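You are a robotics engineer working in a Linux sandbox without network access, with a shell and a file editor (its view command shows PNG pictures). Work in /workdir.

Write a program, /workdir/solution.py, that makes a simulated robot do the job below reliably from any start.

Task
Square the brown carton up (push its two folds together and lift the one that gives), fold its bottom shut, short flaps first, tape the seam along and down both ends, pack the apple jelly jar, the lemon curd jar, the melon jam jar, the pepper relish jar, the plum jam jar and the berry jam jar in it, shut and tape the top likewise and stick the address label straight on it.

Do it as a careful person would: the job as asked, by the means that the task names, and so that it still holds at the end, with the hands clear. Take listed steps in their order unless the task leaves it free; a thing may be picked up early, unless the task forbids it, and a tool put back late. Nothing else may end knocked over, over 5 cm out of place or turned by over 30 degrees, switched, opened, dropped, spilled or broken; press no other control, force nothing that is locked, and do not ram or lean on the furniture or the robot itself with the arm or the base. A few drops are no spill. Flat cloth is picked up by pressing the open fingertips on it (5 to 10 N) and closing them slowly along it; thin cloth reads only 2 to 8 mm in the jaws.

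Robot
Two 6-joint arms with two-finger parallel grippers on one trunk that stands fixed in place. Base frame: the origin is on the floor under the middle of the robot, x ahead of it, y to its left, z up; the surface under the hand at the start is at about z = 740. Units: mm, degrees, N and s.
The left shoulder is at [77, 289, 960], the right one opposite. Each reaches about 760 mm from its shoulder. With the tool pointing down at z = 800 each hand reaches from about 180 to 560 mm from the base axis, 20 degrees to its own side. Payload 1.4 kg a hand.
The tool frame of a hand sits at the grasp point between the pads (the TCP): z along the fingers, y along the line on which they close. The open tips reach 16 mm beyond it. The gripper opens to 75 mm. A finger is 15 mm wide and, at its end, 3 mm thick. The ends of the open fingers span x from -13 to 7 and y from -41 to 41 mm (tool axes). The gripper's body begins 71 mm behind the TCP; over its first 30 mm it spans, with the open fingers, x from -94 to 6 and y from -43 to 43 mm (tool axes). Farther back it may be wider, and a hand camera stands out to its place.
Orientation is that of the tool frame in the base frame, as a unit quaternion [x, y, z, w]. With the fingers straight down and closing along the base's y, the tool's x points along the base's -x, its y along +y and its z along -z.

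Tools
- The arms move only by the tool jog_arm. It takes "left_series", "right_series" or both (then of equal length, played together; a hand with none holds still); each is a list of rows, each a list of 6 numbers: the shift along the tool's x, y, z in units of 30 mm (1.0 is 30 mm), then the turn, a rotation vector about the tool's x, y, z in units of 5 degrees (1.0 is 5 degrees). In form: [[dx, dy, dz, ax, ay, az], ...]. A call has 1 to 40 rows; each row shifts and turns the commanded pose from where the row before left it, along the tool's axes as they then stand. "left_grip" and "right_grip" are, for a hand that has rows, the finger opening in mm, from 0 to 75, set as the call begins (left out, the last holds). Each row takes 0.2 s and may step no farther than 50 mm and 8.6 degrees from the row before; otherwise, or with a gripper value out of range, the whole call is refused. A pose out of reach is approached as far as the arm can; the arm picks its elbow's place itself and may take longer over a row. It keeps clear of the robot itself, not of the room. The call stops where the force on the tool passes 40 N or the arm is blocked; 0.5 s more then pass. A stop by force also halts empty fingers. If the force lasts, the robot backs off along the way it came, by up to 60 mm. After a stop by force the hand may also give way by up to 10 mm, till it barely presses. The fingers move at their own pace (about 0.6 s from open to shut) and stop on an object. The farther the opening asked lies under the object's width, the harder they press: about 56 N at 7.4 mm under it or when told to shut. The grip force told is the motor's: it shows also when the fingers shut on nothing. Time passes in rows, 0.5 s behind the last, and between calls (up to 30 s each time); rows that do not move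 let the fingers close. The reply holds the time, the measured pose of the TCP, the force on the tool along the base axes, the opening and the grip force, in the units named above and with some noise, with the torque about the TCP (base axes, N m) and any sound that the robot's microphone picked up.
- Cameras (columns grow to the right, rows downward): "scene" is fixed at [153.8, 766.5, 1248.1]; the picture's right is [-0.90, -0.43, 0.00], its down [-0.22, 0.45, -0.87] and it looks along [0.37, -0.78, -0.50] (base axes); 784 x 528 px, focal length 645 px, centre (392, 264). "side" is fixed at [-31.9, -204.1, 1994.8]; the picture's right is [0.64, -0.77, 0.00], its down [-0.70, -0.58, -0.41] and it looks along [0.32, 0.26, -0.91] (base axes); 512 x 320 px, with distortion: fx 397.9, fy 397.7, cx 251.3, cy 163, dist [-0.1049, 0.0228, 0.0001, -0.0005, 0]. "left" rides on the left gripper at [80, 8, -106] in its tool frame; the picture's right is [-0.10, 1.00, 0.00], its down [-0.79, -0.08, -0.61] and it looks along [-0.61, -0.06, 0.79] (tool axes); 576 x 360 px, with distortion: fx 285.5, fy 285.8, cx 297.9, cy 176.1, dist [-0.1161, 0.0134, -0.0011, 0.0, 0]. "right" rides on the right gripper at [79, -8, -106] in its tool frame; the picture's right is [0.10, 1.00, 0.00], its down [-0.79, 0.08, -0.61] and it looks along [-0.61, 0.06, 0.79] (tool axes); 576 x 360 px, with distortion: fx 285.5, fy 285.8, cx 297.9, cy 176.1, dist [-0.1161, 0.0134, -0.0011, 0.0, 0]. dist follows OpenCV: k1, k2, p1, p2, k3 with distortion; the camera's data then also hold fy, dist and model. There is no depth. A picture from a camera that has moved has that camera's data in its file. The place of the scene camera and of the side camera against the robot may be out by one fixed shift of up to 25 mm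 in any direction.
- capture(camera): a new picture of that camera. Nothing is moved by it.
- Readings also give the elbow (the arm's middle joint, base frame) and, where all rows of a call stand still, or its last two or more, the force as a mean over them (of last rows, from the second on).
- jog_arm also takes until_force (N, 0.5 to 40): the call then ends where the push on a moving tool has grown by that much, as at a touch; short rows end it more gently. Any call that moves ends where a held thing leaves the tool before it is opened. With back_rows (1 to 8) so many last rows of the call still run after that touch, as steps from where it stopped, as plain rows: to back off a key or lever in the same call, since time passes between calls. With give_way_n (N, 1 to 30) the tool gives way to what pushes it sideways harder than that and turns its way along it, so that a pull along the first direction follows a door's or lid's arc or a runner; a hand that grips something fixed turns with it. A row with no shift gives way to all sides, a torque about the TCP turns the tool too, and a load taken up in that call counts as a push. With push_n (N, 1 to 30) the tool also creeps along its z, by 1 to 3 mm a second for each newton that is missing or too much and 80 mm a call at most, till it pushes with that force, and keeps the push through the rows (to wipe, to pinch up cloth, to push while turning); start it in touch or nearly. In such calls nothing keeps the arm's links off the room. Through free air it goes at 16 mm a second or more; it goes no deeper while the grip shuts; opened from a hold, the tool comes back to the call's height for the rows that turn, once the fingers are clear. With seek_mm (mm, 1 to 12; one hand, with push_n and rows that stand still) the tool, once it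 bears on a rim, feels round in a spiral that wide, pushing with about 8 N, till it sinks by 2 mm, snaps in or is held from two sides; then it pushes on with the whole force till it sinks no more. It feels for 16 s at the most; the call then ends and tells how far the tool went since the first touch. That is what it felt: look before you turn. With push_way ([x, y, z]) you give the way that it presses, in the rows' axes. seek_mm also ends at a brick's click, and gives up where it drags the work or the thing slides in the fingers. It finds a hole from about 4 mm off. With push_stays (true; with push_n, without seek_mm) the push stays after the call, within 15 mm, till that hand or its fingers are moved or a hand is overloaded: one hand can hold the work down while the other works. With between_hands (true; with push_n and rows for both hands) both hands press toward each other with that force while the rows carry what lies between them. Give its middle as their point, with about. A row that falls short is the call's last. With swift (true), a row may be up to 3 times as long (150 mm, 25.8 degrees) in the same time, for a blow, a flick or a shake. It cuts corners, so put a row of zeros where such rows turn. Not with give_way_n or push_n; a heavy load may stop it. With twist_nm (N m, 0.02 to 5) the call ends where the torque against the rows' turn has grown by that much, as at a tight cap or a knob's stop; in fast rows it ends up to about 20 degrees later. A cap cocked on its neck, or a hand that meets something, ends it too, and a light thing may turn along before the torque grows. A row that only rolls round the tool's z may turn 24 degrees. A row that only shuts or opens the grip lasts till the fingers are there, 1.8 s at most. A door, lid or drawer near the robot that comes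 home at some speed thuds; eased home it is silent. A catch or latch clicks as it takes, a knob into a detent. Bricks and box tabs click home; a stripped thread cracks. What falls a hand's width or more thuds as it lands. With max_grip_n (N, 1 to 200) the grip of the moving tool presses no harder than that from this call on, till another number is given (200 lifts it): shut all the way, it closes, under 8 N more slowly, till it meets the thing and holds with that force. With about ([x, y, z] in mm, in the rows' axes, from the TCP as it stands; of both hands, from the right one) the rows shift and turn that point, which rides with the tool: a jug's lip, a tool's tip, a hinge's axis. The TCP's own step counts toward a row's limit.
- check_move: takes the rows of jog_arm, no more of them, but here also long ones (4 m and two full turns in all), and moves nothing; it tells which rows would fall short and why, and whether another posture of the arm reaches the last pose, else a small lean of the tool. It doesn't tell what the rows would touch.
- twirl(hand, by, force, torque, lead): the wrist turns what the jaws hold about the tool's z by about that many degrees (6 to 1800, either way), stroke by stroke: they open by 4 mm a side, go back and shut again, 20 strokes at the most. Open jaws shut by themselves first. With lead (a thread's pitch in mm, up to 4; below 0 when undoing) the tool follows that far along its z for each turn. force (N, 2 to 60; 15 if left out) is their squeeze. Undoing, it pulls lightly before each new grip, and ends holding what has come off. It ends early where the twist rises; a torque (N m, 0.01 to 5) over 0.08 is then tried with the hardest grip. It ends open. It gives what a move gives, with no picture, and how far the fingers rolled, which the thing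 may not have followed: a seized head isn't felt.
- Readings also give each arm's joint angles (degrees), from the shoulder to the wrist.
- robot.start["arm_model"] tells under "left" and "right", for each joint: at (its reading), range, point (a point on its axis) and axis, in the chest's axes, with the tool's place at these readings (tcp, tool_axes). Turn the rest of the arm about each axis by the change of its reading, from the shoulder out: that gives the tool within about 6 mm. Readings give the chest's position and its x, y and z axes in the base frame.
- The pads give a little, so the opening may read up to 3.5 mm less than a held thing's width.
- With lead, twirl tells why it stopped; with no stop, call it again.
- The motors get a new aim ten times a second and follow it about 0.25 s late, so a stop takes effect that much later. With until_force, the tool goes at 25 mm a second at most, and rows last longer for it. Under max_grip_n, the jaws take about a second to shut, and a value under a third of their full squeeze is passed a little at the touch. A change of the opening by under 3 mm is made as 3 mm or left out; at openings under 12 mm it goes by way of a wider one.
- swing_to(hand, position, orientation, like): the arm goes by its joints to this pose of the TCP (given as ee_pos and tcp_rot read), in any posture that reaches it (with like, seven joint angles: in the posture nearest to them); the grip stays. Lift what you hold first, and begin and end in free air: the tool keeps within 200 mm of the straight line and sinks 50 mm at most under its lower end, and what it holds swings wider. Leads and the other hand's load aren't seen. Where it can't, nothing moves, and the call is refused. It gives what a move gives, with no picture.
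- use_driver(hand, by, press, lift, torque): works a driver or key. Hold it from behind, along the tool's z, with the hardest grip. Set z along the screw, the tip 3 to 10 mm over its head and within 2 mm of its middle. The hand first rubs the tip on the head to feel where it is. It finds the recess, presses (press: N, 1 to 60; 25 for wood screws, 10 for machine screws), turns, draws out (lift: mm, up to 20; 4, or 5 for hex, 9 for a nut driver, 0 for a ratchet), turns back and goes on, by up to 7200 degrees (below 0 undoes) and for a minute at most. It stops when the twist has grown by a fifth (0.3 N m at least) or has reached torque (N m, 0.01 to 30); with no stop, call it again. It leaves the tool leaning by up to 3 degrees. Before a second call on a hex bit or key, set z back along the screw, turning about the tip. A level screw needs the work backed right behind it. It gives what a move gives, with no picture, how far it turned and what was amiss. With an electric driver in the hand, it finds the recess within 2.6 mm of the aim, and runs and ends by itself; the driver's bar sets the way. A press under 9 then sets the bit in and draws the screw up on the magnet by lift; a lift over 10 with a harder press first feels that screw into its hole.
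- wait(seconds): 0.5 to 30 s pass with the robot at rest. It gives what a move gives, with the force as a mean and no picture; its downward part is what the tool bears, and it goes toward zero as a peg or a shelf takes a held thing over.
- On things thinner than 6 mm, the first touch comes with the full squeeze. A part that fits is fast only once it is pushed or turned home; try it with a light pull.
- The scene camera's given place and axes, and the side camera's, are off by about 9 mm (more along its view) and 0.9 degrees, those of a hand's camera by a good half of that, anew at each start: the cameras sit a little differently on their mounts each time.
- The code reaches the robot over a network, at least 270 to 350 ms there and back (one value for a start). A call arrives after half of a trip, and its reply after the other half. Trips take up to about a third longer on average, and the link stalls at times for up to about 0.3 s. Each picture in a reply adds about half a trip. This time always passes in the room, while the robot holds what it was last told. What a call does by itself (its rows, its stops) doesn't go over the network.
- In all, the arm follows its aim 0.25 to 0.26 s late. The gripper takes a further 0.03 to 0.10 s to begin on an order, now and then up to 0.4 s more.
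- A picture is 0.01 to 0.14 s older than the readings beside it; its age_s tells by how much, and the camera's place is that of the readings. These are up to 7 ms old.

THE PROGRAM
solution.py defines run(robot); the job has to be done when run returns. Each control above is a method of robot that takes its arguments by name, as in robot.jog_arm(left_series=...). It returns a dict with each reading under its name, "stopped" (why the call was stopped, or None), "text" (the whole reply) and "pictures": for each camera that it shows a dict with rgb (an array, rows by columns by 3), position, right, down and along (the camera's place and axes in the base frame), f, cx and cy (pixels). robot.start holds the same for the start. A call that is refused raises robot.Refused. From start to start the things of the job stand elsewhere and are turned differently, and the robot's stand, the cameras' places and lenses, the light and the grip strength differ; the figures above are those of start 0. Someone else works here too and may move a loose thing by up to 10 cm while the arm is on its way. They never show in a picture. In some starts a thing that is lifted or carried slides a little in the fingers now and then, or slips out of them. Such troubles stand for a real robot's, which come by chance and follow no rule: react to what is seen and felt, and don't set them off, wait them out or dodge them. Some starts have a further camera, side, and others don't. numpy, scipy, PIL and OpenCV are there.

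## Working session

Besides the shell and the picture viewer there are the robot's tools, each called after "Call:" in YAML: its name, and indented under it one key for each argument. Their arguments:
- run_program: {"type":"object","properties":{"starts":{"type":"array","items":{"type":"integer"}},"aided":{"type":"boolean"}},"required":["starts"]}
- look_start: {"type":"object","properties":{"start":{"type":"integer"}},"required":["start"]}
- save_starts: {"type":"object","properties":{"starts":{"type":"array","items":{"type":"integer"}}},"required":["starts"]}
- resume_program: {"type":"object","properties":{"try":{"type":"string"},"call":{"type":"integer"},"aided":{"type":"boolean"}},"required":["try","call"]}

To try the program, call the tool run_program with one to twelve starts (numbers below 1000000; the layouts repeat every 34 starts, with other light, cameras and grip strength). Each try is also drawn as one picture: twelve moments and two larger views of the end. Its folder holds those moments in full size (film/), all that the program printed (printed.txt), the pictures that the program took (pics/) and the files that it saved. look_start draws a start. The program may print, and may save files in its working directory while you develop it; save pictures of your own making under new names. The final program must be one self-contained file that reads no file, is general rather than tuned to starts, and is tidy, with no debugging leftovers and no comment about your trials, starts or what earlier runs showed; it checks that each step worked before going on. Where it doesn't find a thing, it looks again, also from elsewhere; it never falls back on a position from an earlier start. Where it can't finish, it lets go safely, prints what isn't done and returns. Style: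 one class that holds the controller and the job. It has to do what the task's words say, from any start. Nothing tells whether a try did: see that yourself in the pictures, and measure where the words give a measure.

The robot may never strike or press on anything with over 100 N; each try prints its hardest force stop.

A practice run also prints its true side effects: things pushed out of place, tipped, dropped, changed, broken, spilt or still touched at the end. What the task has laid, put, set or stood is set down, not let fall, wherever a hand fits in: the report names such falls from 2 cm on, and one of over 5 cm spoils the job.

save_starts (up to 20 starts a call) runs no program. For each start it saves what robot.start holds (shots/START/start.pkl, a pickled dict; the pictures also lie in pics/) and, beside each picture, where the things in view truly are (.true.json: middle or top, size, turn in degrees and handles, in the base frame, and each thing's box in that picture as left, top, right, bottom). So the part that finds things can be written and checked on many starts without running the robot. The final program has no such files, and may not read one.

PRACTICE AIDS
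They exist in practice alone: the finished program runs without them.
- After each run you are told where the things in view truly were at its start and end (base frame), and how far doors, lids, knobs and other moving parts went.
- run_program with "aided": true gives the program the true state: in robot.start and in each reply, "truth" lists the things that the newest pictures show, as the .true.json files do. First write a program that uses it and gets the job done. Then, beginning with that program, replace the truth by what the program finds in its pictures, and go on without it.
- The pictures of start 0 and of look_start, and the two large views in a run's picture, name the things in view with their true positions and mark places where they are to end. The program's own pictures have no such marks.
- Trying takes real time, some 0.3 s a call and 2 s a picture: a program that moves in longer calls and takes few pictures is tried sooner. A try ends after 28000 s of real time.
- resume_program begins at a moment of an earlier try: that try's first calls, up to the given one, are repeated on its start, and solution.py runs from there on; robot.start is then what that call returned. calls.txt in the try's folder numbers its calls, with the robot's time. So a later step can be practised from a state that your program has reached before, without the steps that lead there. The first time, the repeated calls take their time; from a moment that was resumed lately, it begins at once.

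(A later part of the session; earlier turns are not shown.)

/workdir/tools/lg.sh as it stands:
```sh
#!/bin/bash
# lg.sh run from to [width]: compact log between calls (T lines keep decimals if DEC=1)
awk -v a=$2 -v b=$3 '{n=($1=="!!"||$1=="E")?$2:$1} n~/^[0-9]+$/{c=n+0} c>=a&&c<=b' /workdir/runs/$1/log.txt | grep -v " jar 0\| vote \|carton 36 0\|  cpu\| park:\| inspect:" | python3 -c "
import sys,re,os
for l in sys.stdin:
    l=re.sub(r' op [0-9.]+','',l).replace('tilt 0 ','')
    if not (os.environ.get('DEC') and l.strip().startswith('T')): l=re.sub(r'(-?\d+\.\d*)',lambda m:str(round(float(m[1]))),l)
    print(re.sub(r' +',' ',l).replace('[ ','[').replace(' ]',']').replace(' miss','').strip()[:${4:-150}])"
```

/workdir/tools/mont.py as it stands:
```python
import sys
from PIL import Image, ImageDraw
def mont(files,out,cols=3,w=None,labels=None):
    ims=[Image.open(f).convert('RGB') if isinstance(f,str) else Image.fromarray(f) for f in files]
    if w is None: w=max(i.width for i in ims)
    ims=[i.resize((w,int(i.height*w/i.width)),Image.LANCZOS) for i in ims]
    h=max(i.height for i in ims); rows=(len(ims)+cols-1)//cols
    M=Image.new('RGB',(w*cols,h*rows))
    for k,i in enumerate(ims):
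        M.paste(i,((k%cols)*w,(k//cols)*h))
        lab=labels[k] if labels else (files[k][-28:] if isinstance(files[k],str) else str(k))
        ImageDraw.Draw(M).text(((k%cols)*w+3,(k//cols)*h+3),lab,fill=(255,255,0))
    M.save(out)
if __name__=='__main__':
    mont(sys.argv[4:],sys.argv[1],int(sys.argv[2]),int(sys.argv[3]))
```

```bash
cd /workdir; for s in 13 22 16 8; do echo "# $s"; tools/lg.sh 126_start$s 440 690 200 | grep -E "pack:167[2-9]|set_down|release:1533|  J |track \[" | cut -c1-150 | awk '/track \[/{if(!t){print; t=1}; next} /set_down/{print} / J /{j=$0} END{print j}' ; done
```

```text
# 13
E 454 track [410 -20 794] yaw -1 corner 92 [0 3 3 2]
472 set_down:1537 r [390 53 794] [0 0 2]
473 set_down:1539 r [385 47 780] [-4 -6 -2]
498 set_down:1537 r [441 52 797] [2 2 5]
499 set_down:1539 r [444 53 793] [5 2 11]
500 set_down:1541 r [441 49 790] [2 -1 0]
540 set_down:1537 r [371 -96 805] [-2 -1 5]
541 set_down:1539 r [374 -98 803] [1 -3 13]
542 set_down:1541 r [372 -98 804] [0 -3 4]
561 set_down:1537 r [425 -98 806] [2 1 6]
562 set_down:1539 r [428 -100 805] [5 -1 15]
563 set_down:1541 r [423 -101 805] [0 -3 3]
586 set_down:1537 r [376 -24 801] [2 0 3]
587 set_down:1539 r [384 -18 795] [10 6 7]
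588 set_down:1541 r [383 -18 795] [9 5 3]
613 set_down:1537 r [428 -24 804] [3 1 6]
614 set_down:1539 r [431 -23 796] [6 2 8]
615 set_down:1541 r [428 -25 796] [3 0 2]

# 22
451 set_down:1537 r [392 52 794] [1 0 2]
452 set_down:1539 r [388 48 780] [-3 -4 -2]
E 459 track [408 -20 794] yaw -3 corner 92 [-2 2 2 1]
475 set_down:1537 r [442 52 798] [3 1 6]
476 set_down:1539 r [445 52 792] [6 1 10]
477 set_down:1541 r [445 52 792] [5 0 3]
517 set_down:1537 r [383 -95 805] [0 -1 5]
518 set_down:1539 r [386 -96 803] [4 -2 13]
519 set_down:1541 r [385 -97 804] [2 -3 5]
543 set_down:1537 r [438 -96 806] [4 2 6]
544 set_down:1539 r [440 -98 805] [6 0 15]
545 set_down:1541 r [436 -99 806] [3 -1 4]
571 set_down:1537 r [386 -20 803] [1 1 5]
572 set_down:1539 r [393 -14 795] [7 7 7]
573 set_down:1541 r [390 -16 797] [4 5 5]
594 set_down:1537 r [440 -22 809] [4 2 11]
595 set_down:1539 r [437 -23 794] [0 1 6]
596 set_down:1541 r [437 -23 794] [0 1 3]

# 16
E 444 track [408 -14 794] yaw -1 corner 92 [4 0 2 2]
486 set_down:1537 r [386 60 795] [-1 0 3]
487 set_down:1539 r [382 57 784] [-5 -3 2]
509 set_down:1537 r [439 67 794] [2 0 2]
510 set_down:1539 r [438 66 787] [1 0 5]
511 set_down:1541 r [438 66 787] [1 0 3]
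536 set_down:1537 r [376 -68 804] [-2 -2 4]
537 set_down:1539 r [378 -69 802] [0 -3 12]
538 set_down:1541 r [379 -68 804] [0 -2 6]
575 set_down:1537 r [418 -72 811] [8 7 11]
576 set_down:1539 r [418 -72 811] [8 7 21]
577 set_down:1541 r [415 -74 811] [6 5 4]
600 set_down:1537 r [362 -5 802] [1 0 4]
601 set_down:1539 r [368 0 793] [8 5 5]
627 set_down:1537 r [414 -4 804] [2 2 6]
628 set_down:1539 r [414 -4 795] [2 2 7]
629 set_down:1541 r [414 -4 795] [2 2 3]

# 8
E 447 track [409 -21 794] yaw -1 corner 92 [1 0 4 0]
493 set_down:1537 r [386 54 791] [-1 0 -1]
494 set_down:1539 r [386 53 786] [0 -1 4]
519 set_down:1537 r [438 58 798] [2 3 6]
520 set_down:1539 r [442 59 794] [6 4 12]
521 set_down:1541 r [442 59 794] [6 3 3]
543 set_down:1537 r [374 -78 806] [-2 -1 6]
544 set_down:1539 r [377 -79 804] [1 -2 14]
545 set_down:1541 r [376 -80 805] [0 -3 5]
565 set_down:1537 r [428 -81 807] [1 0 7]
566 set_down:1539 r [429 -84 805] [3 -3 15]
567 set_down:1541 r [427 -83 806] [0 -2 4]
588 set_down:1537 r [382 -3 799] [0 0 1]
589 set_down:1539 r [389 3 793] [7 6 5]
590 set_down:1541 r [389 2 793] [7 6 3]
614 set_down:1537 r [434 -6 802] [1 1 4]
615 set_down:1539 r [433 -6 791] [0 1 3]
```

```bash
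cd /workdir; grep -n "JAR_\|^CARD\|^LONG\|^SHORT\|^FLAP" src/20_model.py src/33_things.py src/30_shapes.py | head
```

```text
src/33_things.py:9:LONG, SHORT, CARD, FLAP = 210.0, 150.0, 4.0, 75.0
src/33_things.py:10:LONG_HINGE, SHORT_HINGE = 51.5, 47.5  # from the middle of the walls, along the carton's axis
src/33_things.py:11:JAR_TOP, JAR_WEIGHT = TABLE + 43, 2.7
```

```bash
cd /workdir; for s in 6 8 11 13 14 15 16 22 23; do grep -E "^ +[0-9]+ label \[" runs/126_start$s/log.txt | tail -1; done; ls runs/126_start6 | grep -v -E "state|pkl" ; ls runs/126_start6/film; cat tools/box.py; cat tools/pic.py
```

```text
   808 label [454.4  52.5  91.1] [429.1  51.1 793.5] 0.59
   827 label [429.5  87.4  93.1] [400.3  82.5 793.5] 1.79
   873 label [442.3  53.   92.2] [417.   47.4 793.5] 0.78
   846 label [461.2  59.   92.7] [432.6  55.4 793.5] 1.87
   853 label [441.1  79.9  89.6] [410.9  77.5 793.5] -1.35
   870 label [449.1  57.5  93. ] [424.1  55.  793.5] 0.55
   849 label [458.2  70.7  92. ] [433.7  69.7 793.5] -0.47
   801 label [451.4  71.3  91.6] [419.9  68.7 793.5] 2.38
   817 label [439.9  71.5  93.8] [411.1  69.1 793.5] 1.3
calls.txt
film
film.png
log.txt
pics
printed.txt
solution.py
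00_0s.png
01_101s.png
02_379s.png
03_680s.png
04_834s.png
05_1058s.png
06_1343s.png
07_1576s.png
08_1690s.png
09_1852s.png
10_2030s.png
11_2146s.png
"""box.py run_start step ... : crops of the carton in the last track views before a call"""
import sys,glob,pickle,json; sys.path.insert(0,'/workdir')
from packer import *
from PIL import Image, ImageDraw
def crop(f,c,size=170,out=300):
    J=json.load(open(f[:-3]+'json')); im=Image.open(f).convert('RGB')
    d=np.array(c)-J['position']; z=d@J['along']; 
    if z<50: return None
    u,v=J['cx']+J['f']*(d@J['right'])/z, J['cy']+J['f']*(d@J['down'])/z; r=size*J['f']/z
    if not(0<u<im.size[0] and 0<v<im.size[1]): return None
    return im.crop((int(u-r),int(v-r),int(u+r),int(v+r))).resize((out,out),Image.BICUBIC)
if __name__=='__main__':
    tiles=[]
    for a in sys.argv[1:]:
        run,k=a.split(':'); st=sorted(glob.glob(f'runs/{run}/{k}_*.state'))[-1]; D=pickle.load(open(st,'rb')); c=D['carton'].centre; t=D['clock']
        for f in sorted(glob.glob(f'runs/{run}/pics/*.png')):
            J=json.load(open(f[:-3]+'json'))
            if 'position' not in J: print(J.keys()); break
        L=[l.split() for l in open(f'runs/{run}/calls.txt')]
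        caps=[int(l[0]) for l in L if l[-1]=='capture']; fs=sorted(glob.glob(f'runs/{run}/pics/*.png'),key=lambda f:int(f.split('/')[-1].split('_')[0]))[-len(caps):]
        for n,f in zip(caps,fs):
            if D['calls']-3<=n<=D['calls']:
                im=crop(f,c,140)
                if im: ImageDraw.Draw(im).text((2,2),f'{run} {n}',fill='yellow'); tiles.append(im)
    W=min(4,len(tiles)); m=Image.new('RGB',(300*W,300*((len(tiles)+W-1)//W)))
    for i,im in enumerate(tiles): m.paste(im,(i%W*300,i//W*300))
    m.save('tmp/m.png')
"""pic.py width cols run_start:call[,call] ... -> tmp/m.png (the capture at or just before these calls)"""
import sys,glob,os; sys.path.insert(0,'/workdir/tools')
from mont import mont
def pics(run):
    calls=[int(l.split()[0].rstrip(':.')) for l in open(f'/workdir/runs/{run}/calls.txt') if 'capture' in l]
    files=sorted((f for f in glob.glob(f'/workdir/runs/{run}/pics/*.png') if not os.path.basename(f).startswith('000_')),key=lambda f:int(os.path.basename(f).split('_')[0]))
    return dict(zip(calls[len(calls)-len(files):],files))
if __name__=='__main__':
    F=[];L=[]
    for a in sys.argv[3:]:
        run,cs=a.split(':'); P=pics(run)
        for c in map(int,cs.split(',')):
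            k=max(k for k in P if k<=c); F.append(P[k]); L.append(f'{run} {k}')
    mont(F,'/workdir/tmp/m.png',int(sys.argv[2]),int(sys.argv[1]),L)
```

```bash
cd /workdir; python tools/box.py 126_start6:19 126_start8:19 126_start11:19 126_start13:19 126_start14:19 126_start15:19 126_start16:19 126_start22:19 126_start23:19 && cp tmp/m.png tmp/m_top.png; python - <<'E'
from PIL import Image
print(Image.open('/workdir/tmp/m_top.png').size)
E
```

```text
(1200, 1500)
```

View /workdir/tmp/m_top.png

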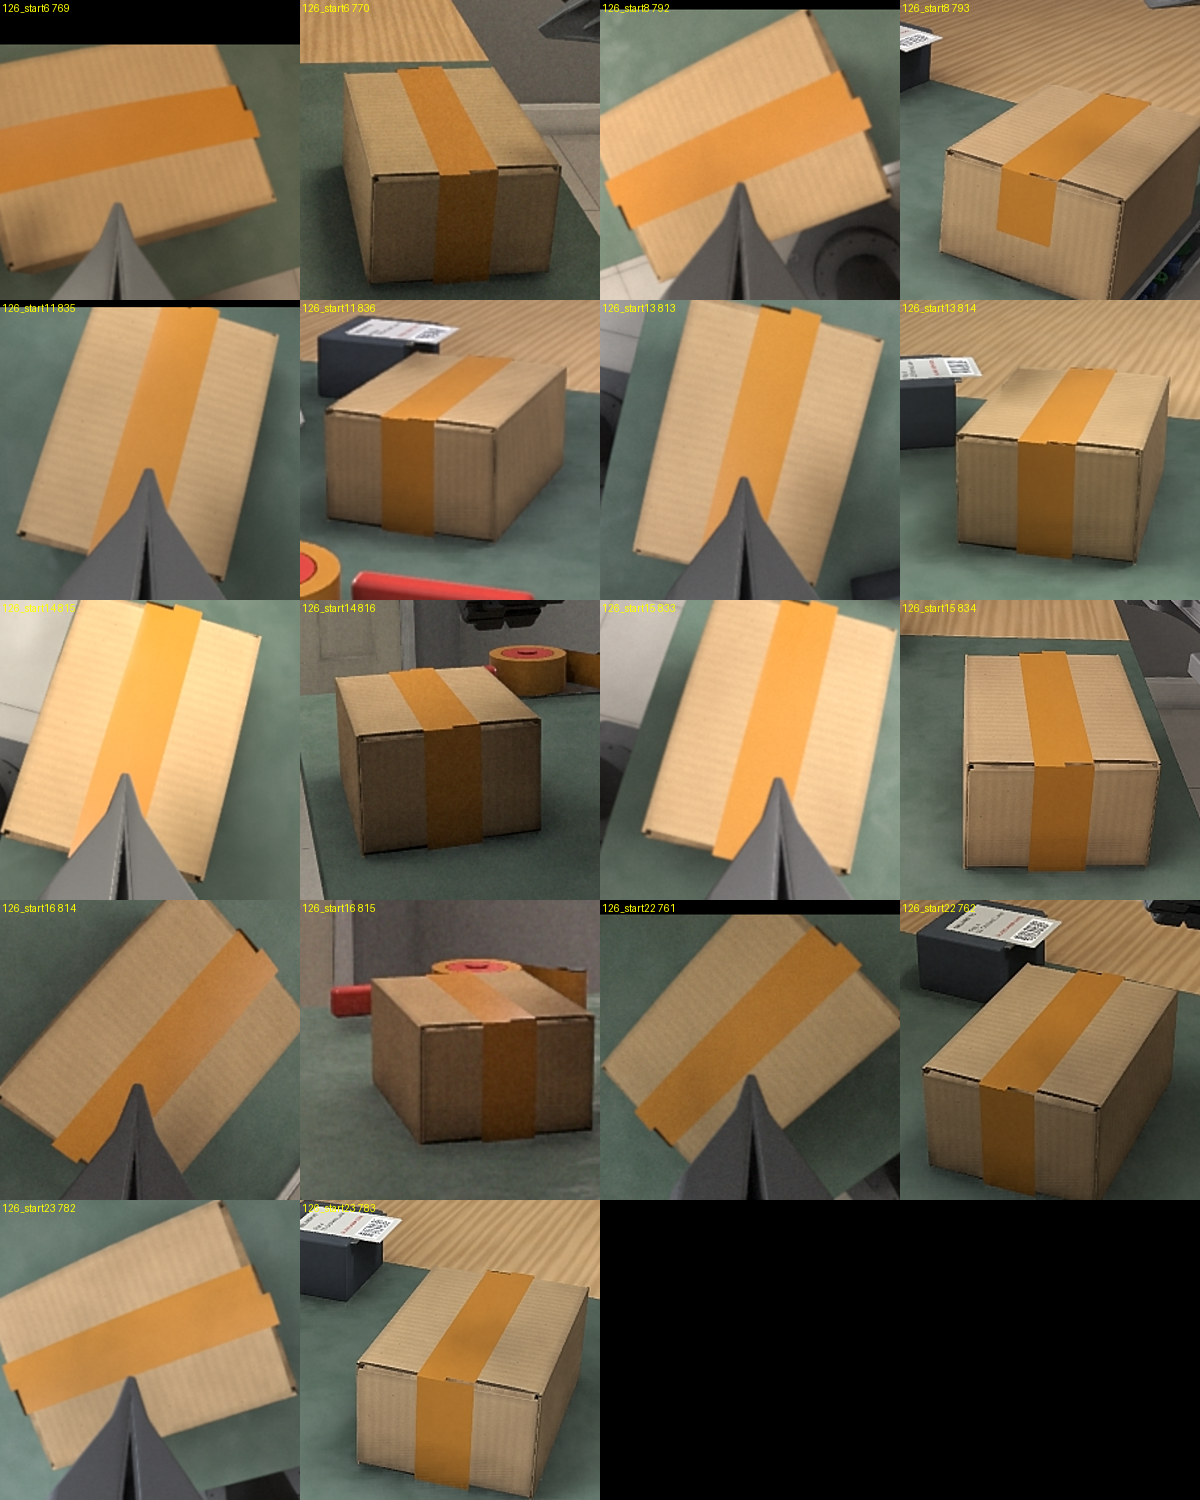

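```bash
cd /workdir; sed -n '/the tape gun/,$p' src/70_shutting.py; grep -H " tape \[" runs/126_start*/log.txt | sed "s/'rip'/r/g; s/, //g"
```

```text
runs/126_start11/log.txt:   459 tape [rrrr] [rrrrrr] [rrr]
runs/126_start11/log.txt:   804 tape [rrr] [rrrrrrr] [rrr'snap'r]
runs/126_start13/log.txt:   412 tape [rr] [rrrrrr] [rr]
runs/126_start13/log.txt:   782 tape [rrr] [rrrrrr] [rrr]
runs/126_start14/log.txt:   403 tape [rrr] [rrrrr] [rrr]
runs/126_start14/log.txt:   782 tape [rrr] [rrrrrr] [rrr]
runs/126_start15/log.txt:   436 tape [rr] [rrrrr] [rrr]
runs/126_start15/log.txt:   801 tape [rrr] [rrrrrr] [rrr'snap'r]
runs/126_start16/log.txt:   403 tape [rr] [rrrrrr] [rrr]
runs/126_start16/log.txt:   767 tape [rrr] [rrrrrr] [rrr'snap'r]
runs/126_start19/log.txt:   431 tape [rr] [rrrrrr] [rrr]
runs/126_start22/log.txt:   384 tape [rr] [rrrrrr] [rr]
runs/126_start22/log.txt:   729 tape [rrr] [rrrrrr] [rrr'snap'r]
runs/126_start23/log.txt:   392 tape [rr] [rrrrrr] [rrr]
runs/126_start23/log.txt:   750 tape [rrr] [rrrrrr] [rrr]
runs/126_start6/log.txt:   394 tape [rr] [rrrrrr] [rrr]
runs/126_start6/log.txt:   734 tape [rrr] [rrrrrr] [rrr'snap'r]
runs/126_start8/log.txt:   392 tape [rr] [rrrrrr] [rr]
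runs/126_start8/log.txt:   757 tape [rrr] [rrrrrr] [rrr]
```

```bash
cd /workdir; awk '/== 9 tape/,/MARK 10/' runs/126_start8/log.txt | cut -c1-170; awk '/== 9 tape/,/MARK 10/' runs/126_start6/log.txt | cut -c1-170 | sed -n 12,40p
```

```text
== 9 tape the bottom
       355 inspect:1303 r [ 406.3  -77.4 1043.5] miss [-1.5  1.6 -0.3] op 44.0
       356 inspect:1304 r [ 407.   -78.3 1044.5] miss [-0.8  0.8  0.7] op 44.0
   358 carton 36 0.45
   358 carton 120 0.45
       359 inspect:1303 r [ 389.  -103.7 1033.8] miss [0.  1.3 0.9] op 44.0
       360 inspect:1304 r [ 388.9 -104.1 1033.6] miss [-0.   0.9  0.7] op 44.0
   362 carton 36 0.62
   E 362 track [443.8 -49.2 866.5] yaw -0.9 corner 87 [92.4 90.  90.4 90. ]
   T track [440.6 -50.6 865.7] yaw -1.0 tilt 0 corner 87.4 bb=90.3 fb=90.3 lb=90.0 rb=90.0
       363 tape:2075 r [385.4 -85.9 945.2] miss [-0.8  0.4 -0.3] op 0.0
       364 tape:2076 r [387.9 -87.3 928.6] miss [ 1.7 -1.   8.1] op 0.0
       365 tape:2076 r [385.9 -87.5 928.4] miss [-0.2 -1.2 -0.2] op 0.0
   365 feel {'right': -7.9}
       366 tape:2079 r [385.9 -86.4 929.8] miss [-0.3 -0.   1.4] op 0.0
       367 tape:2080 l [ 441.3 -182.5  856.9] miss [ -0.3   2.7 -11.6] op 21.8
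       368 tape:2080 l [ 442.7 -184.7  870.4] miss [1.1 0.5 1.9] op 21.8
       369 press:2043 l [ 441.3 -171.1  861.3] miss [-0.6 -0.9 -7.2] op 21.8 r [385.9 -86.5 929.8] miss [-0.3 -0.2  1.4] op 0.0
       370 press:2043 l [ 441.4 -170.4  861.2] miss [-0.5 -0.2 -7.3] op 21.8 r [386.5 -87.3 929.7] miss [ 0.3 -1.   1.3] op 0.0
   !! 371  ['heard: rip, rip']
       371 press:2043 l [ 444.3 -163.3  916.7] miss [2.4 6.9 8.2] op 21.8 r [386.4 -87.  929.7] miss [ 0.2 -0.7  1.3] op 0.0
       372 press:2043 l [ 443.9 -165.7  918.2] miss [2.  4.5 9.7] op 21.8 r [385.5 -85.9 929.7] miss [-0.7  0.4  1.3] op 0.0
       373 tape:2087 l [ 443.3 -144.2  934.4] miss [-0.5  3.5 -6.1] op 21.8
   !! 374  ['heard: rip']
       374 roll_on_top:2032 l [ 439.7 -139.   923.7] miss [-4.1  5.8 -7.8] op 21.8
       375 roll_on_top:2032 l [ 443.  -142.1  923.2] miss [-0.8  2.6 -0.5] op 21.8
   375 feel {'left': 8.3}
   !! 376  ['heard: rip, rip, rip, rip, rip']
       376 roll_on_top:2034 l [439.5  35.  924.6] miss [-2.3 -5.2  1.4] op 21.8
       377 roll_on_top:2035 l [442.4  44.8 925.8] miss [0.6 0.5 0.7] op 21.8
       378 tape:2089 l [439.7  85.7 905.4] miss [-1.6  1.5  0.9] op 21.8
       379 press:2043 l [437.2  68.  908.7] miss [-4.2 -5.3  6.2] op 21.8 r [385.3 -85.6 929.9] miss [-0.9  0.8  1.5] op 0.0
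   !! 380  ['heard: rip']
       380 press:2043 l [429.   36.1 927.5] miss [-12.5 -32.   25. ] op 21.8 r [385.6 -85.6 930. ] miss [-0.6  0.7  1.7] op 0.0
       381 press:2043 l [439.7  23.8 923. ] miss [ -1.9 -44.3  57.5] op 21.8 r [385.6 -85.6 930. ] miss [-0.6  0.7  1.6] op 0.0
   !! 382  ['heard: rip']
       382 press:2043 l [457.2  39.6 922.7] miss [ 15.7 -28.5  57.2] op 21.8 r [385.7 -85.6 929.7] miss [-0.5  0.7  1.3] op 0.0
   !! 383  ['heard: snap']
       383 tape:2093 l [439.8 212.2 978. ] miss [-0.2 -0.1  1.5] op 21.8
       384 tape:2094 r [386.7 -85.6 983. ] miss [0.5 0.7 2.5] op 0.0
       385 park:1267 r [ 317.6 -346.2  976.8] miss [-1.4 -0.5  2.8] op 0.0
       386 bring_down:1545 l [460.5 531.4 769.8] miss [-4.6  3.1  5. ] op 21.8
       387 bring_down:1549 l [465.2 530.3 766.7] miss [0.1 1.9 2. ] op 21.8
       388 bring_down:1549 l [467.2 529.  765.7] miss [2.1 0.6 0.9] op 21.8
       389 set_down:1537 l [468.2 529.2 758.4] miss [3.  0.9 5.6] op 21.8
       390 set_down:1539 l [462.4 524.7 745.2] miss [-2.7 -3.7  2.4] op 21.8
       391 release:1533 l [462.2 525.1 745.6] miss [-2.9 -3.3  2.8] op 75.0
       392 put_gun:1990 l [466.9 527.1 819.6] miss [ 1.7 -1.3 -0.2] op 75.0
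   392 tape ['rip', 'rip'] ['rip', 'rip', 'rip', 'rip', 'rip', 'rip'] ['rip', 'rip']
   T end [441.1 -49.7 865.8] yaw -0.7 tilt 0 corner 87.4 bb=90.0 fb=90.3 ft=-0.2 rb=90.0 rt=0.3
   cpu 2.36 wall 1272
MARK 10 call 394 t 1002.9
       368 tape:2079 r [336.4 -98.3 921.7] miss [-4.6  1.4 -1.9] op 0.0
       369 tape:2080 l [ 396.2 -191.7  852.3] miss [ -2.3   5.8 -16.2] op 21.8
       370 tape:2080 l [ 398.1 -197.3  869.9] miss [-0.4  0.1  1.4] op 21.8
       371 press:2043 l [ 398.3 -186.9  865.3] miss [-0.1 -4.4 -3.2] op 21.8 r [336.1 -98.3 921.4] miss [-5.   1.4 -2.2] op 0.0
       372 press:2043 l [ 398.8 -186.4  865.4] miss [ 0.4 -4.  -3.1] op 21.8 r [335.7 -98.2 921.2] miss [-5.3  1.5 -2.4] op 0.0
   !! 373  ['heard: rip, rip']
       373 press:2043 l [ 400.5 -180.8  920.1] miss [ 2.1  1.6 11.6] op 21.8 r [335.8 -98.3 921.2] miss [-5.2  1.4 -2.5] op 0.0
       374 press:2043 l [ 400.  -182.6  920. ] miss [ 1.5 -0.1 11.5] op 21.8 r [336.5 -98.4 922. ] miss [-4.6  1.3 -1.6] op 0.0
       375 tape:2087 l [ 401.6 -157.5  936.3] miss [ 1.6  2.5 -4.2] op 21.8
       376 roll_on_top:2032 l [ 398.3 -153.4  927.9] miss [-1.6  3.6 -3.6] op 21.8
       377 roll_on_top:2032 l [ 398.8 -154.1  927.7] miss [-1.1  2.8 -0.1] op 21.8
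   377 feel {'left': 3.8}
   !! 378  ['heard: rip, rip, rip, rip, rip, rip']
       378 roll_on_top:2034 l [394.9  24.1 929.2] miss [ 0.7 -3.9  1.5] op 21.8
       379 roll_on_top:2035 l [396.6  31.5 932.2] miss [ 2.5 -0.5  2.4] op 21.8
       380 tape:2089 l [396.2  74.8 912.5] miss [3.3 2.9 8. ] op 21.8
       381 press:2043 l [392.8  54.2 912.3] miss [-0.4 -6.8  9.8] op 21.8 r [336.4 -97.8 922.1] miss [-4.7  1.9 -1.5] op 0.0
   !! 382  ['heard: rip']
       382 press:2043 l [395.5  52.5 910.4] miss [ 2.1 -1.7  7.9] op 21.8 r [336.4 -97.9 923. ] miss [-4.6  1.8 -0.7] op 0.0
   !! 383  ['heard: rip, rip']
       383 press:2043 l [400.8  51.6 877.9] miss [ 7.4 -2.7 12.4] op 21.8 r [336.5 -98.  923.1] miss [-4.5  1.7 -0.6] op 0.0
       384 press:2043 l [400.9  53.7 874.8] miss [ 7.5 -0.5  9.3] op 21.8 r [336.7 -99.  922. ] miss [-4.3  0.7 -1.6] op 0.0
   !! 385  ['heard: snap']
       385 tape:2093 l [392.8 203.6 980.7] miss [3.8 3.7 4.2] op 21.8
       386 tape:2094 r [339.7 -99.6 983.8] miss [-1.3  0.1  3.3] op 0.0
       387 park:1267 r [ 317.3 -348.4  974. ] miss [-1.7 -2.7  0. ] op 0.0
       388 bring_down:1545 l [484.2 366.8 764.5] miss [ 6.5  8.7 -0.3] op 21.8
       389 bring_down:1549 l [475.2 360.6 757.5] miss [-2.4  2.5 -7.3] op 21.8
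       390 bring_down:1549 l [475.7 357.1 763.4] miss [-1.9 -1.  -1.4] op 21.8
```

```bash
cd /workdir; cat src/70_shutting.py
```

```text
    # ------------------------------------------------------------ folding the flaps

    def nip(self, hand, way):
        self.travel(hand, backed(way, 45), grip=32, exact=True)
        self.go(hand, way, step=8)
        self.take(hand, "carton's flap", (0.7, 5))

    def fold_short_flap(self, flap):
        """One hand holds the front flap; the other pushes the carton square and the short flap well in."""
        hand, holder = HANDS[flap], HANDS[1 - flap]
        self.track("right", *(self.carton._replace(corner=corner) for corner in (45, 60, 75, 88) if abs(corner - self.carton.corner) > 8))
        self.park(hand)
        self.nip(holder, nip_front(holder, self.carton))
        if goal := self.better_place(self.shutting_ease):
            self.tow(holder, goal)
        square = sheared(self.carton, 90)

        def pushing(corner, fold, push=0, squaring=0, off=0):
            """With two fingertips on it, the flap and its wall stay in line with the hand."""
            return on_flap(sheared(square, corner), flap, fold, np.interp(fold, (0, 90), (45, 24)), 62,
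                           np.interp(fold, (30, 60), (-16, 0)), off, push, -square.axes[:, 0] * squaring)
        first = min(self.carton.corner, 90)
        self.travel(hand, pushing(first, 0, off=30), grip=48, exact=True)
        self.carton = sheared(square, max(first, 72))
        self.go(hand, pushing(first, 0, 1), pushing(max(first, 65), 4, 2), pushing(max(first, 78), 8, 2.5), step=6)
        self.go(hand, pushing(90, 15, 3), pushing(90, 30, 3.5), step=3)
        self.go(hand, pushing(90, 50, 4), pushing(90, 70, 4, 1), step=5)
        for squaring in (2, 4, 0, 5.5, -2):
            self.go(hand, pushing(90, 82, 4, squaring), pushing(90, 100, 4, squaring), step=6)
            reached = self.miss(hand)[2] < 10 and np.linalg.norm(self.miss(hand)) < 18
            if reached:
                self.go(hand, pushing(90, 112, 4, 1), pushing(90, 124, 4), step=6)
                break
        self.go(hand, *(pushing(90, fold) for fold in (100, 85, 70, 50, 30)), pushing(90, 20, off=30), step=8)
        self.release(holder, 32)
        self.go(holder, backed(self.way[holder], 50))
        self.carton = folded(square, flap, 66) if reached else self.carton
        self.require(reached, "a short flap does not go down")

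    def hold_short_flaps(self):
        """The left hand presses the left flap down, and the right one's open fingers take over both short flaps."""
        carton = self.carton
        holding = [on_flap(carton, LEFT, fold, 64, 30, 15, off, push, slant=20)
                   for fold, off, push in ((45, 25, 0), (60, 0, 0), (80, 0, 3), (90, 0, 5))]
        self.travel("left", holding[0], grip=0, exact=True)
        self.go("left", *holding[1:], step=6)
        self.travel("right", on_short_flaps(carton, 80, 18), grip=75)
        self.go("right", on_short_flaps(carton, 50, 15), exact=True)
        self.go("right", *(on_short_flaps(carton, *stage) for stage in ((24, 9, 1), (13, 4, 2.5), (3, 0, 4))), step=5)
        self.carton = folded(folded(carton, LEFT, 85), RIGHT, 85)
        self.go("left", self.shifted("left", (0, 10, 15)), self.shifted("left", (0, 70, 45)), step=10)

    def fold_front_flap(self):
        """While the left hand holds the carton, the right one leaves the short flaps and pushes the front flap down."""
        carton, hold, (e, n, _) = self.carton, self.way["left"], self.carton.axes.T

        def pushing(fold, push=0, off=0):
            return on_flap(carton, FRONT, fold, np.interp(fold, (0, 90), (35, 22)), 62, -30, off, push)
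        self.go("right", on_short_flaps(carton, 20), on_short_flaps(carton, 105, 15))
        self.go("right", raised(pushing(0, off=22), 38), pushing(0, off=22), grip=50, exact=True)

        def push(*stages, more=1.0):
            """Harder pushes come with a pull that squares the carton, which frees the short flaps' edges."""
            ways = [pushing(*stage) for stage in stages]
            ways = [way._replace(force=way.force * more + e * (more - 1) * 4) for way in ways]
            self.move({"right": ways, "left": [hold._replace(force=hold.force - 0.8 * way.force * (1, 1, 0)) for way in ways]}, step=6)
            return self.miss("right") @ n > -17 and self.miss("right")[2] < 10
        for more in (1, 1.4, 1.9):
            if push((0, 1), (8, 3), (18, 5.5), (30, 7), (42, 6.5), more=more) and push((65, 8), (80, 8), (92, 9)):
                break
            push((30, 0, 12), (5, 0, 15))
        else:
            raise self.Failed("the front flap does not go down")
        push((70, 2), (45,), (40, 0, 25))
        self.carton = folded(carton, FRONT, 49)

    def fold_long_flaps(self):
        """The left hand turns the back flap over the short ones and holds the carton by it, till
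        the right one has folded the front flap and holds both shut."""
        self.shift(self.shutting_ease, 2)
        front, back = np.maximum(self.carton.upper[FRONT:], 6)
        if front < 25:
            self.hold_short_flaps()
        self.nip("left", nip_back(self.carton, back))
        self.go("left", *(nip_back(self.carton, fold, fold / 28) for fold in np.linspace(back, 75, 7)), nip_back(self.carton, 86, 7), step=6)
        self.carton = folded(self.carton, BACK, 45)
        if front < 25:
            self.fold_front_flap()
        self.carton = folded(self.carton, BACK, 86)
        self.track("right")
        carton = self.carton
        self.travel("right", raised(on_long_flaps(carton, 45), 28), grip=44, exact=True)
        self.go("right", *(on_long_flaps(carton, *stage) for stage in ((48, 0), (58, 3), (66, 6), (74, 8))), step=5)
        self.go("left", nip_back(carton, 75))
        self.release("left", 14)
        self.go("left", backed(self.way["left"], 50))
        self.go("right", on_long_flaps(carton, 82, 11), on_long_flaps(carton, 90, 14), step=5)
        self.carton = carton._replace(upper=vec(89, 89, 50, 50))
        self.require(abs(self.miss("right")[2] - 6) < 8 and np.linalg.norm(self.miss("right")) < 26, "the long flaps do not go down")

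    # ------------------------------------------------------------ taping

    def take_gun(self, grasp):
        self.approach("left", "gun", lambda gun: raised(on_gun(gun, grasp), 75), 75)
        way = on_gun(self.places["gun"], grasp)
        self.go("left", raised(way, 45), way, step=10, exact=True)
        self.take("left", "gun", (17, 27), 3.8, grasp.R.T @ (vec(20, 0, GUN_MIDDLE) - grasp.p),
                  moved(GUN_BALLS, -grasp.R.T @ grasp.p, grasp.R.T))
        self.go("left", raised(way, 20), step=8)

    def put_gun(self, gun, grasp):
        way = on_gun(gun, grasp)
        self.bring_down("left", way)
        self.places["gun"] = gun
        self.release("left", WIDE)
        self.go("left", raised(way, 75))

    def move_gun(self, goal):
        """Lay the gun in another place, held as suits both places."""
        room = self.room("left", 75, ["gun", "table"])
        self.park("right")
        grasp = max(GUN_CARRIES, key=lambda grasp: min(10, room(*(raised(on_gun(gun, grasp), up) for up in (0, 75)
                                                                  for gun in (self.places["gun"], goal)))))
        self.take_gun(grasp)
        self.put_gun(goal, grasp)

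    def ready_gun(self):
        """See that the gun lies where the left hand can take it the way it is used, away from the carton."""
        self.seek("left", "gun")
        if self.gun_home is None:
            self.gun_home = self.places["gun"]
        room, edge = self.room("left", 75, ["gun", "table"]), self.places["table edge"][0]
        hub = vec(*self.gun_home[:2], 0) + rz(self.gun_home[2]) @ HUB
        beside = np.vstack([moved(hand_balls("left", 50), *clasp("left", vec(390, -20, 815), 0, roll, 30)[:2]) for roll in (-30, 60)])

        def merit(gun):
            ways = [raised(on_gun(gun, grasp), up) for grasp in (GUN_CARRIES[0], GUN_USE) for up in (0, 75)]
            blocks = placed_blocks(KINDS["gun"].solid, vec(*gun[:2], 0), rz(gun[2]))
            return min(room(*ways), self.room_for(blocks, ["gun"]), 12) + min(block_gap(beside, stacked(blocks)), CLEAR) / 10
        guns = [vec(*(vec(x, y, 0) - rz(yaw) @ HUB)[:2], yaw) for x, y, yaw in
                product(np.arange(edge + 70, 580, 30), hub[1] - np.arange(0, 100, 30), range(-100, -19, 10))]
        gun = max(guns, key=lambda gun: merit(gun) - np.linalg.norm(gun - self.gun_home) / 200)
        if merit(self.places["gun"]) < merit(gun) - 6:
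            self.move_gun(gun)

    def return_gun(self):
        for _ in range(3):
            self.seek("left", "gun")
            off = self.places["gun"] - self.gun_home
            if np.linalg.norm(off[:2]) < 22 and abs(wrap(off[2])) < 12:
                return
            self.move_gun(self.gun_home)
        raise self.Failed("the gun does not go back to its place")

    def roll_on_top(self, start, end, step):
        """Press the roller on the seam and draw it along."""
        carton = self.carton
        sunk = self.feel({"left": rolling(carton, start, ON_TOP, 18, -3 * Z)})["left"]
        self.require(abs(sunk) < 15, "the gun did not come down on the seam")
        self.go("left", *(rolling(carton, along, ON_TOP - sunk, 18, -5.5 * Z) for along in (start, end)), step=step)
        self.go("left", rolling(carton, end - 4, ON_TOP - sunk + 2, 18))

    def roll_on_end(self, hand, heights, slope, hold):
        """Press the roller on the end wall at that hand's side and draw it along, while the right hand holds the carton."""
        carton, side = self.carton, SIDE[hand]

        def press(up, push, deeper=0):
            way = rolling(carton, -side * (ON_END - deeper), up, slope, X * side * push)
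            self.move({"left": [way], "right": [hold._replace(force=hold.force - way.force / 2)]}, step=2.7)
        press(heights[0], 1.5)
        deeper, push = np.clip(side * self.miss("left") @ carton.axes[:, 0], 0, 8), 4.2 + self.weight() / 10
        for up, share in ((heights[0], 1), (heights[1], 1), (heights[1], 0)):
            press(up, push * share, deeper)

    def tack(self):
        """A short strip of tape keeps the long flaps shut when the right hand leaves them."""
        if not self.way["right"].force.any():
            self.ready_gun()
            self.fold_long_flaps()
        self.take_gun(GUN_USE)
        carton = self.carton
        self.travel("left", rolling(carton, -220, 110, 15))
        self.go("left", rolling(carton, -150, 105, 18), rolling(carton, -20, 88, 18), exact=True)
        self.heard()
        self.roll_on_top(-20, -88, 4)
        self.go("left", rolling(carton, -110, 80, 18), rolling(carton, -240, 90, 15), step=8)
        self.require(len(self.heard("rip")) > 1, "the tape does not stick")
        self.go("right", on_long_flaps(carton, 90), raised(on_long_flaps(carton, 90), 70), step=8)
        self.carton = carton._replace(upper=np.full(4, 90.0))

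    def tape(self):
        """One strip up the right end, along the seam and down the left end. Tape rips off
        the roll for as long as it sticks, and snaps where the strip ends."""
        if self.holding:
            self.track("right")
        else:
            self.ready_gun()
            self.shift(self.shutting_ease, 2)
            self.take_gun(GUN_USE)
        carton = self.carton
        self.travel("right", on_front_edge(carton, 25), grip=0, exact=True)
        sunk = self.feel({"right": on_front_edge(carton, 0, -3 * Z)})["right"]
        self.require(abs(sunk) < 12, "the hand did not come down on the carton")
        hold = on_front_edge(carton, -sunk, (self.weight() / 5 - 11.3) * Z)
        self.go("right", hold)
        self.go("left", *(rolling(carton, *stage) for stage in ((-150, 100, 15, NONE, 15), (0, 95, 15, NONE, 15), (140, 84, 20),
                                                                (140, 55, 16), (136, 2, 15))), exact=True)
        self.heard()
        self.roll_on_end("right", (2, 42), 15, hold)
        first = self.heard("rip", "snap")
        if not self.packed:  # the empty carton turns a little under that push
            carton = self.carton = changed(carton, np.r_[-1, 1.5, 1.5, np.zeros(5)])
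        self.go("left", rolling(carton, 128, 74, 17), rolling(carton, 100, 74, 18), step=5)
        self.roll_on_top(97, -88, 5.5)
        self.go("left", rolling(carton, -105, 75, 25), rolling(carton, -130, 70, 40), rolling(carton, -132, 38, 50), step=5)
        middle = self.heard("rip", "snap")
        self.roll_on_end("left", (36, -1), 50, hold)
        last = self.heard("rip", "snap")
        self.go("left", rolling(carton, -230, 30, 30), rolling(carton, -260, 110, 15), step=10)
        self.go("right", on_front_edge(carton, 0), on_front_edge(carton, 60), step=8)
        self.park("right")
        self.put_gun(self.places["gun"], GUN_USE)
        self.note("tape", first, middle, last)
        self.require(first[-2:] == last[:2] == ["rip"] * 2 and len(middle) > 3 and "snap" not in middle, "the tape does not stick all along")
```

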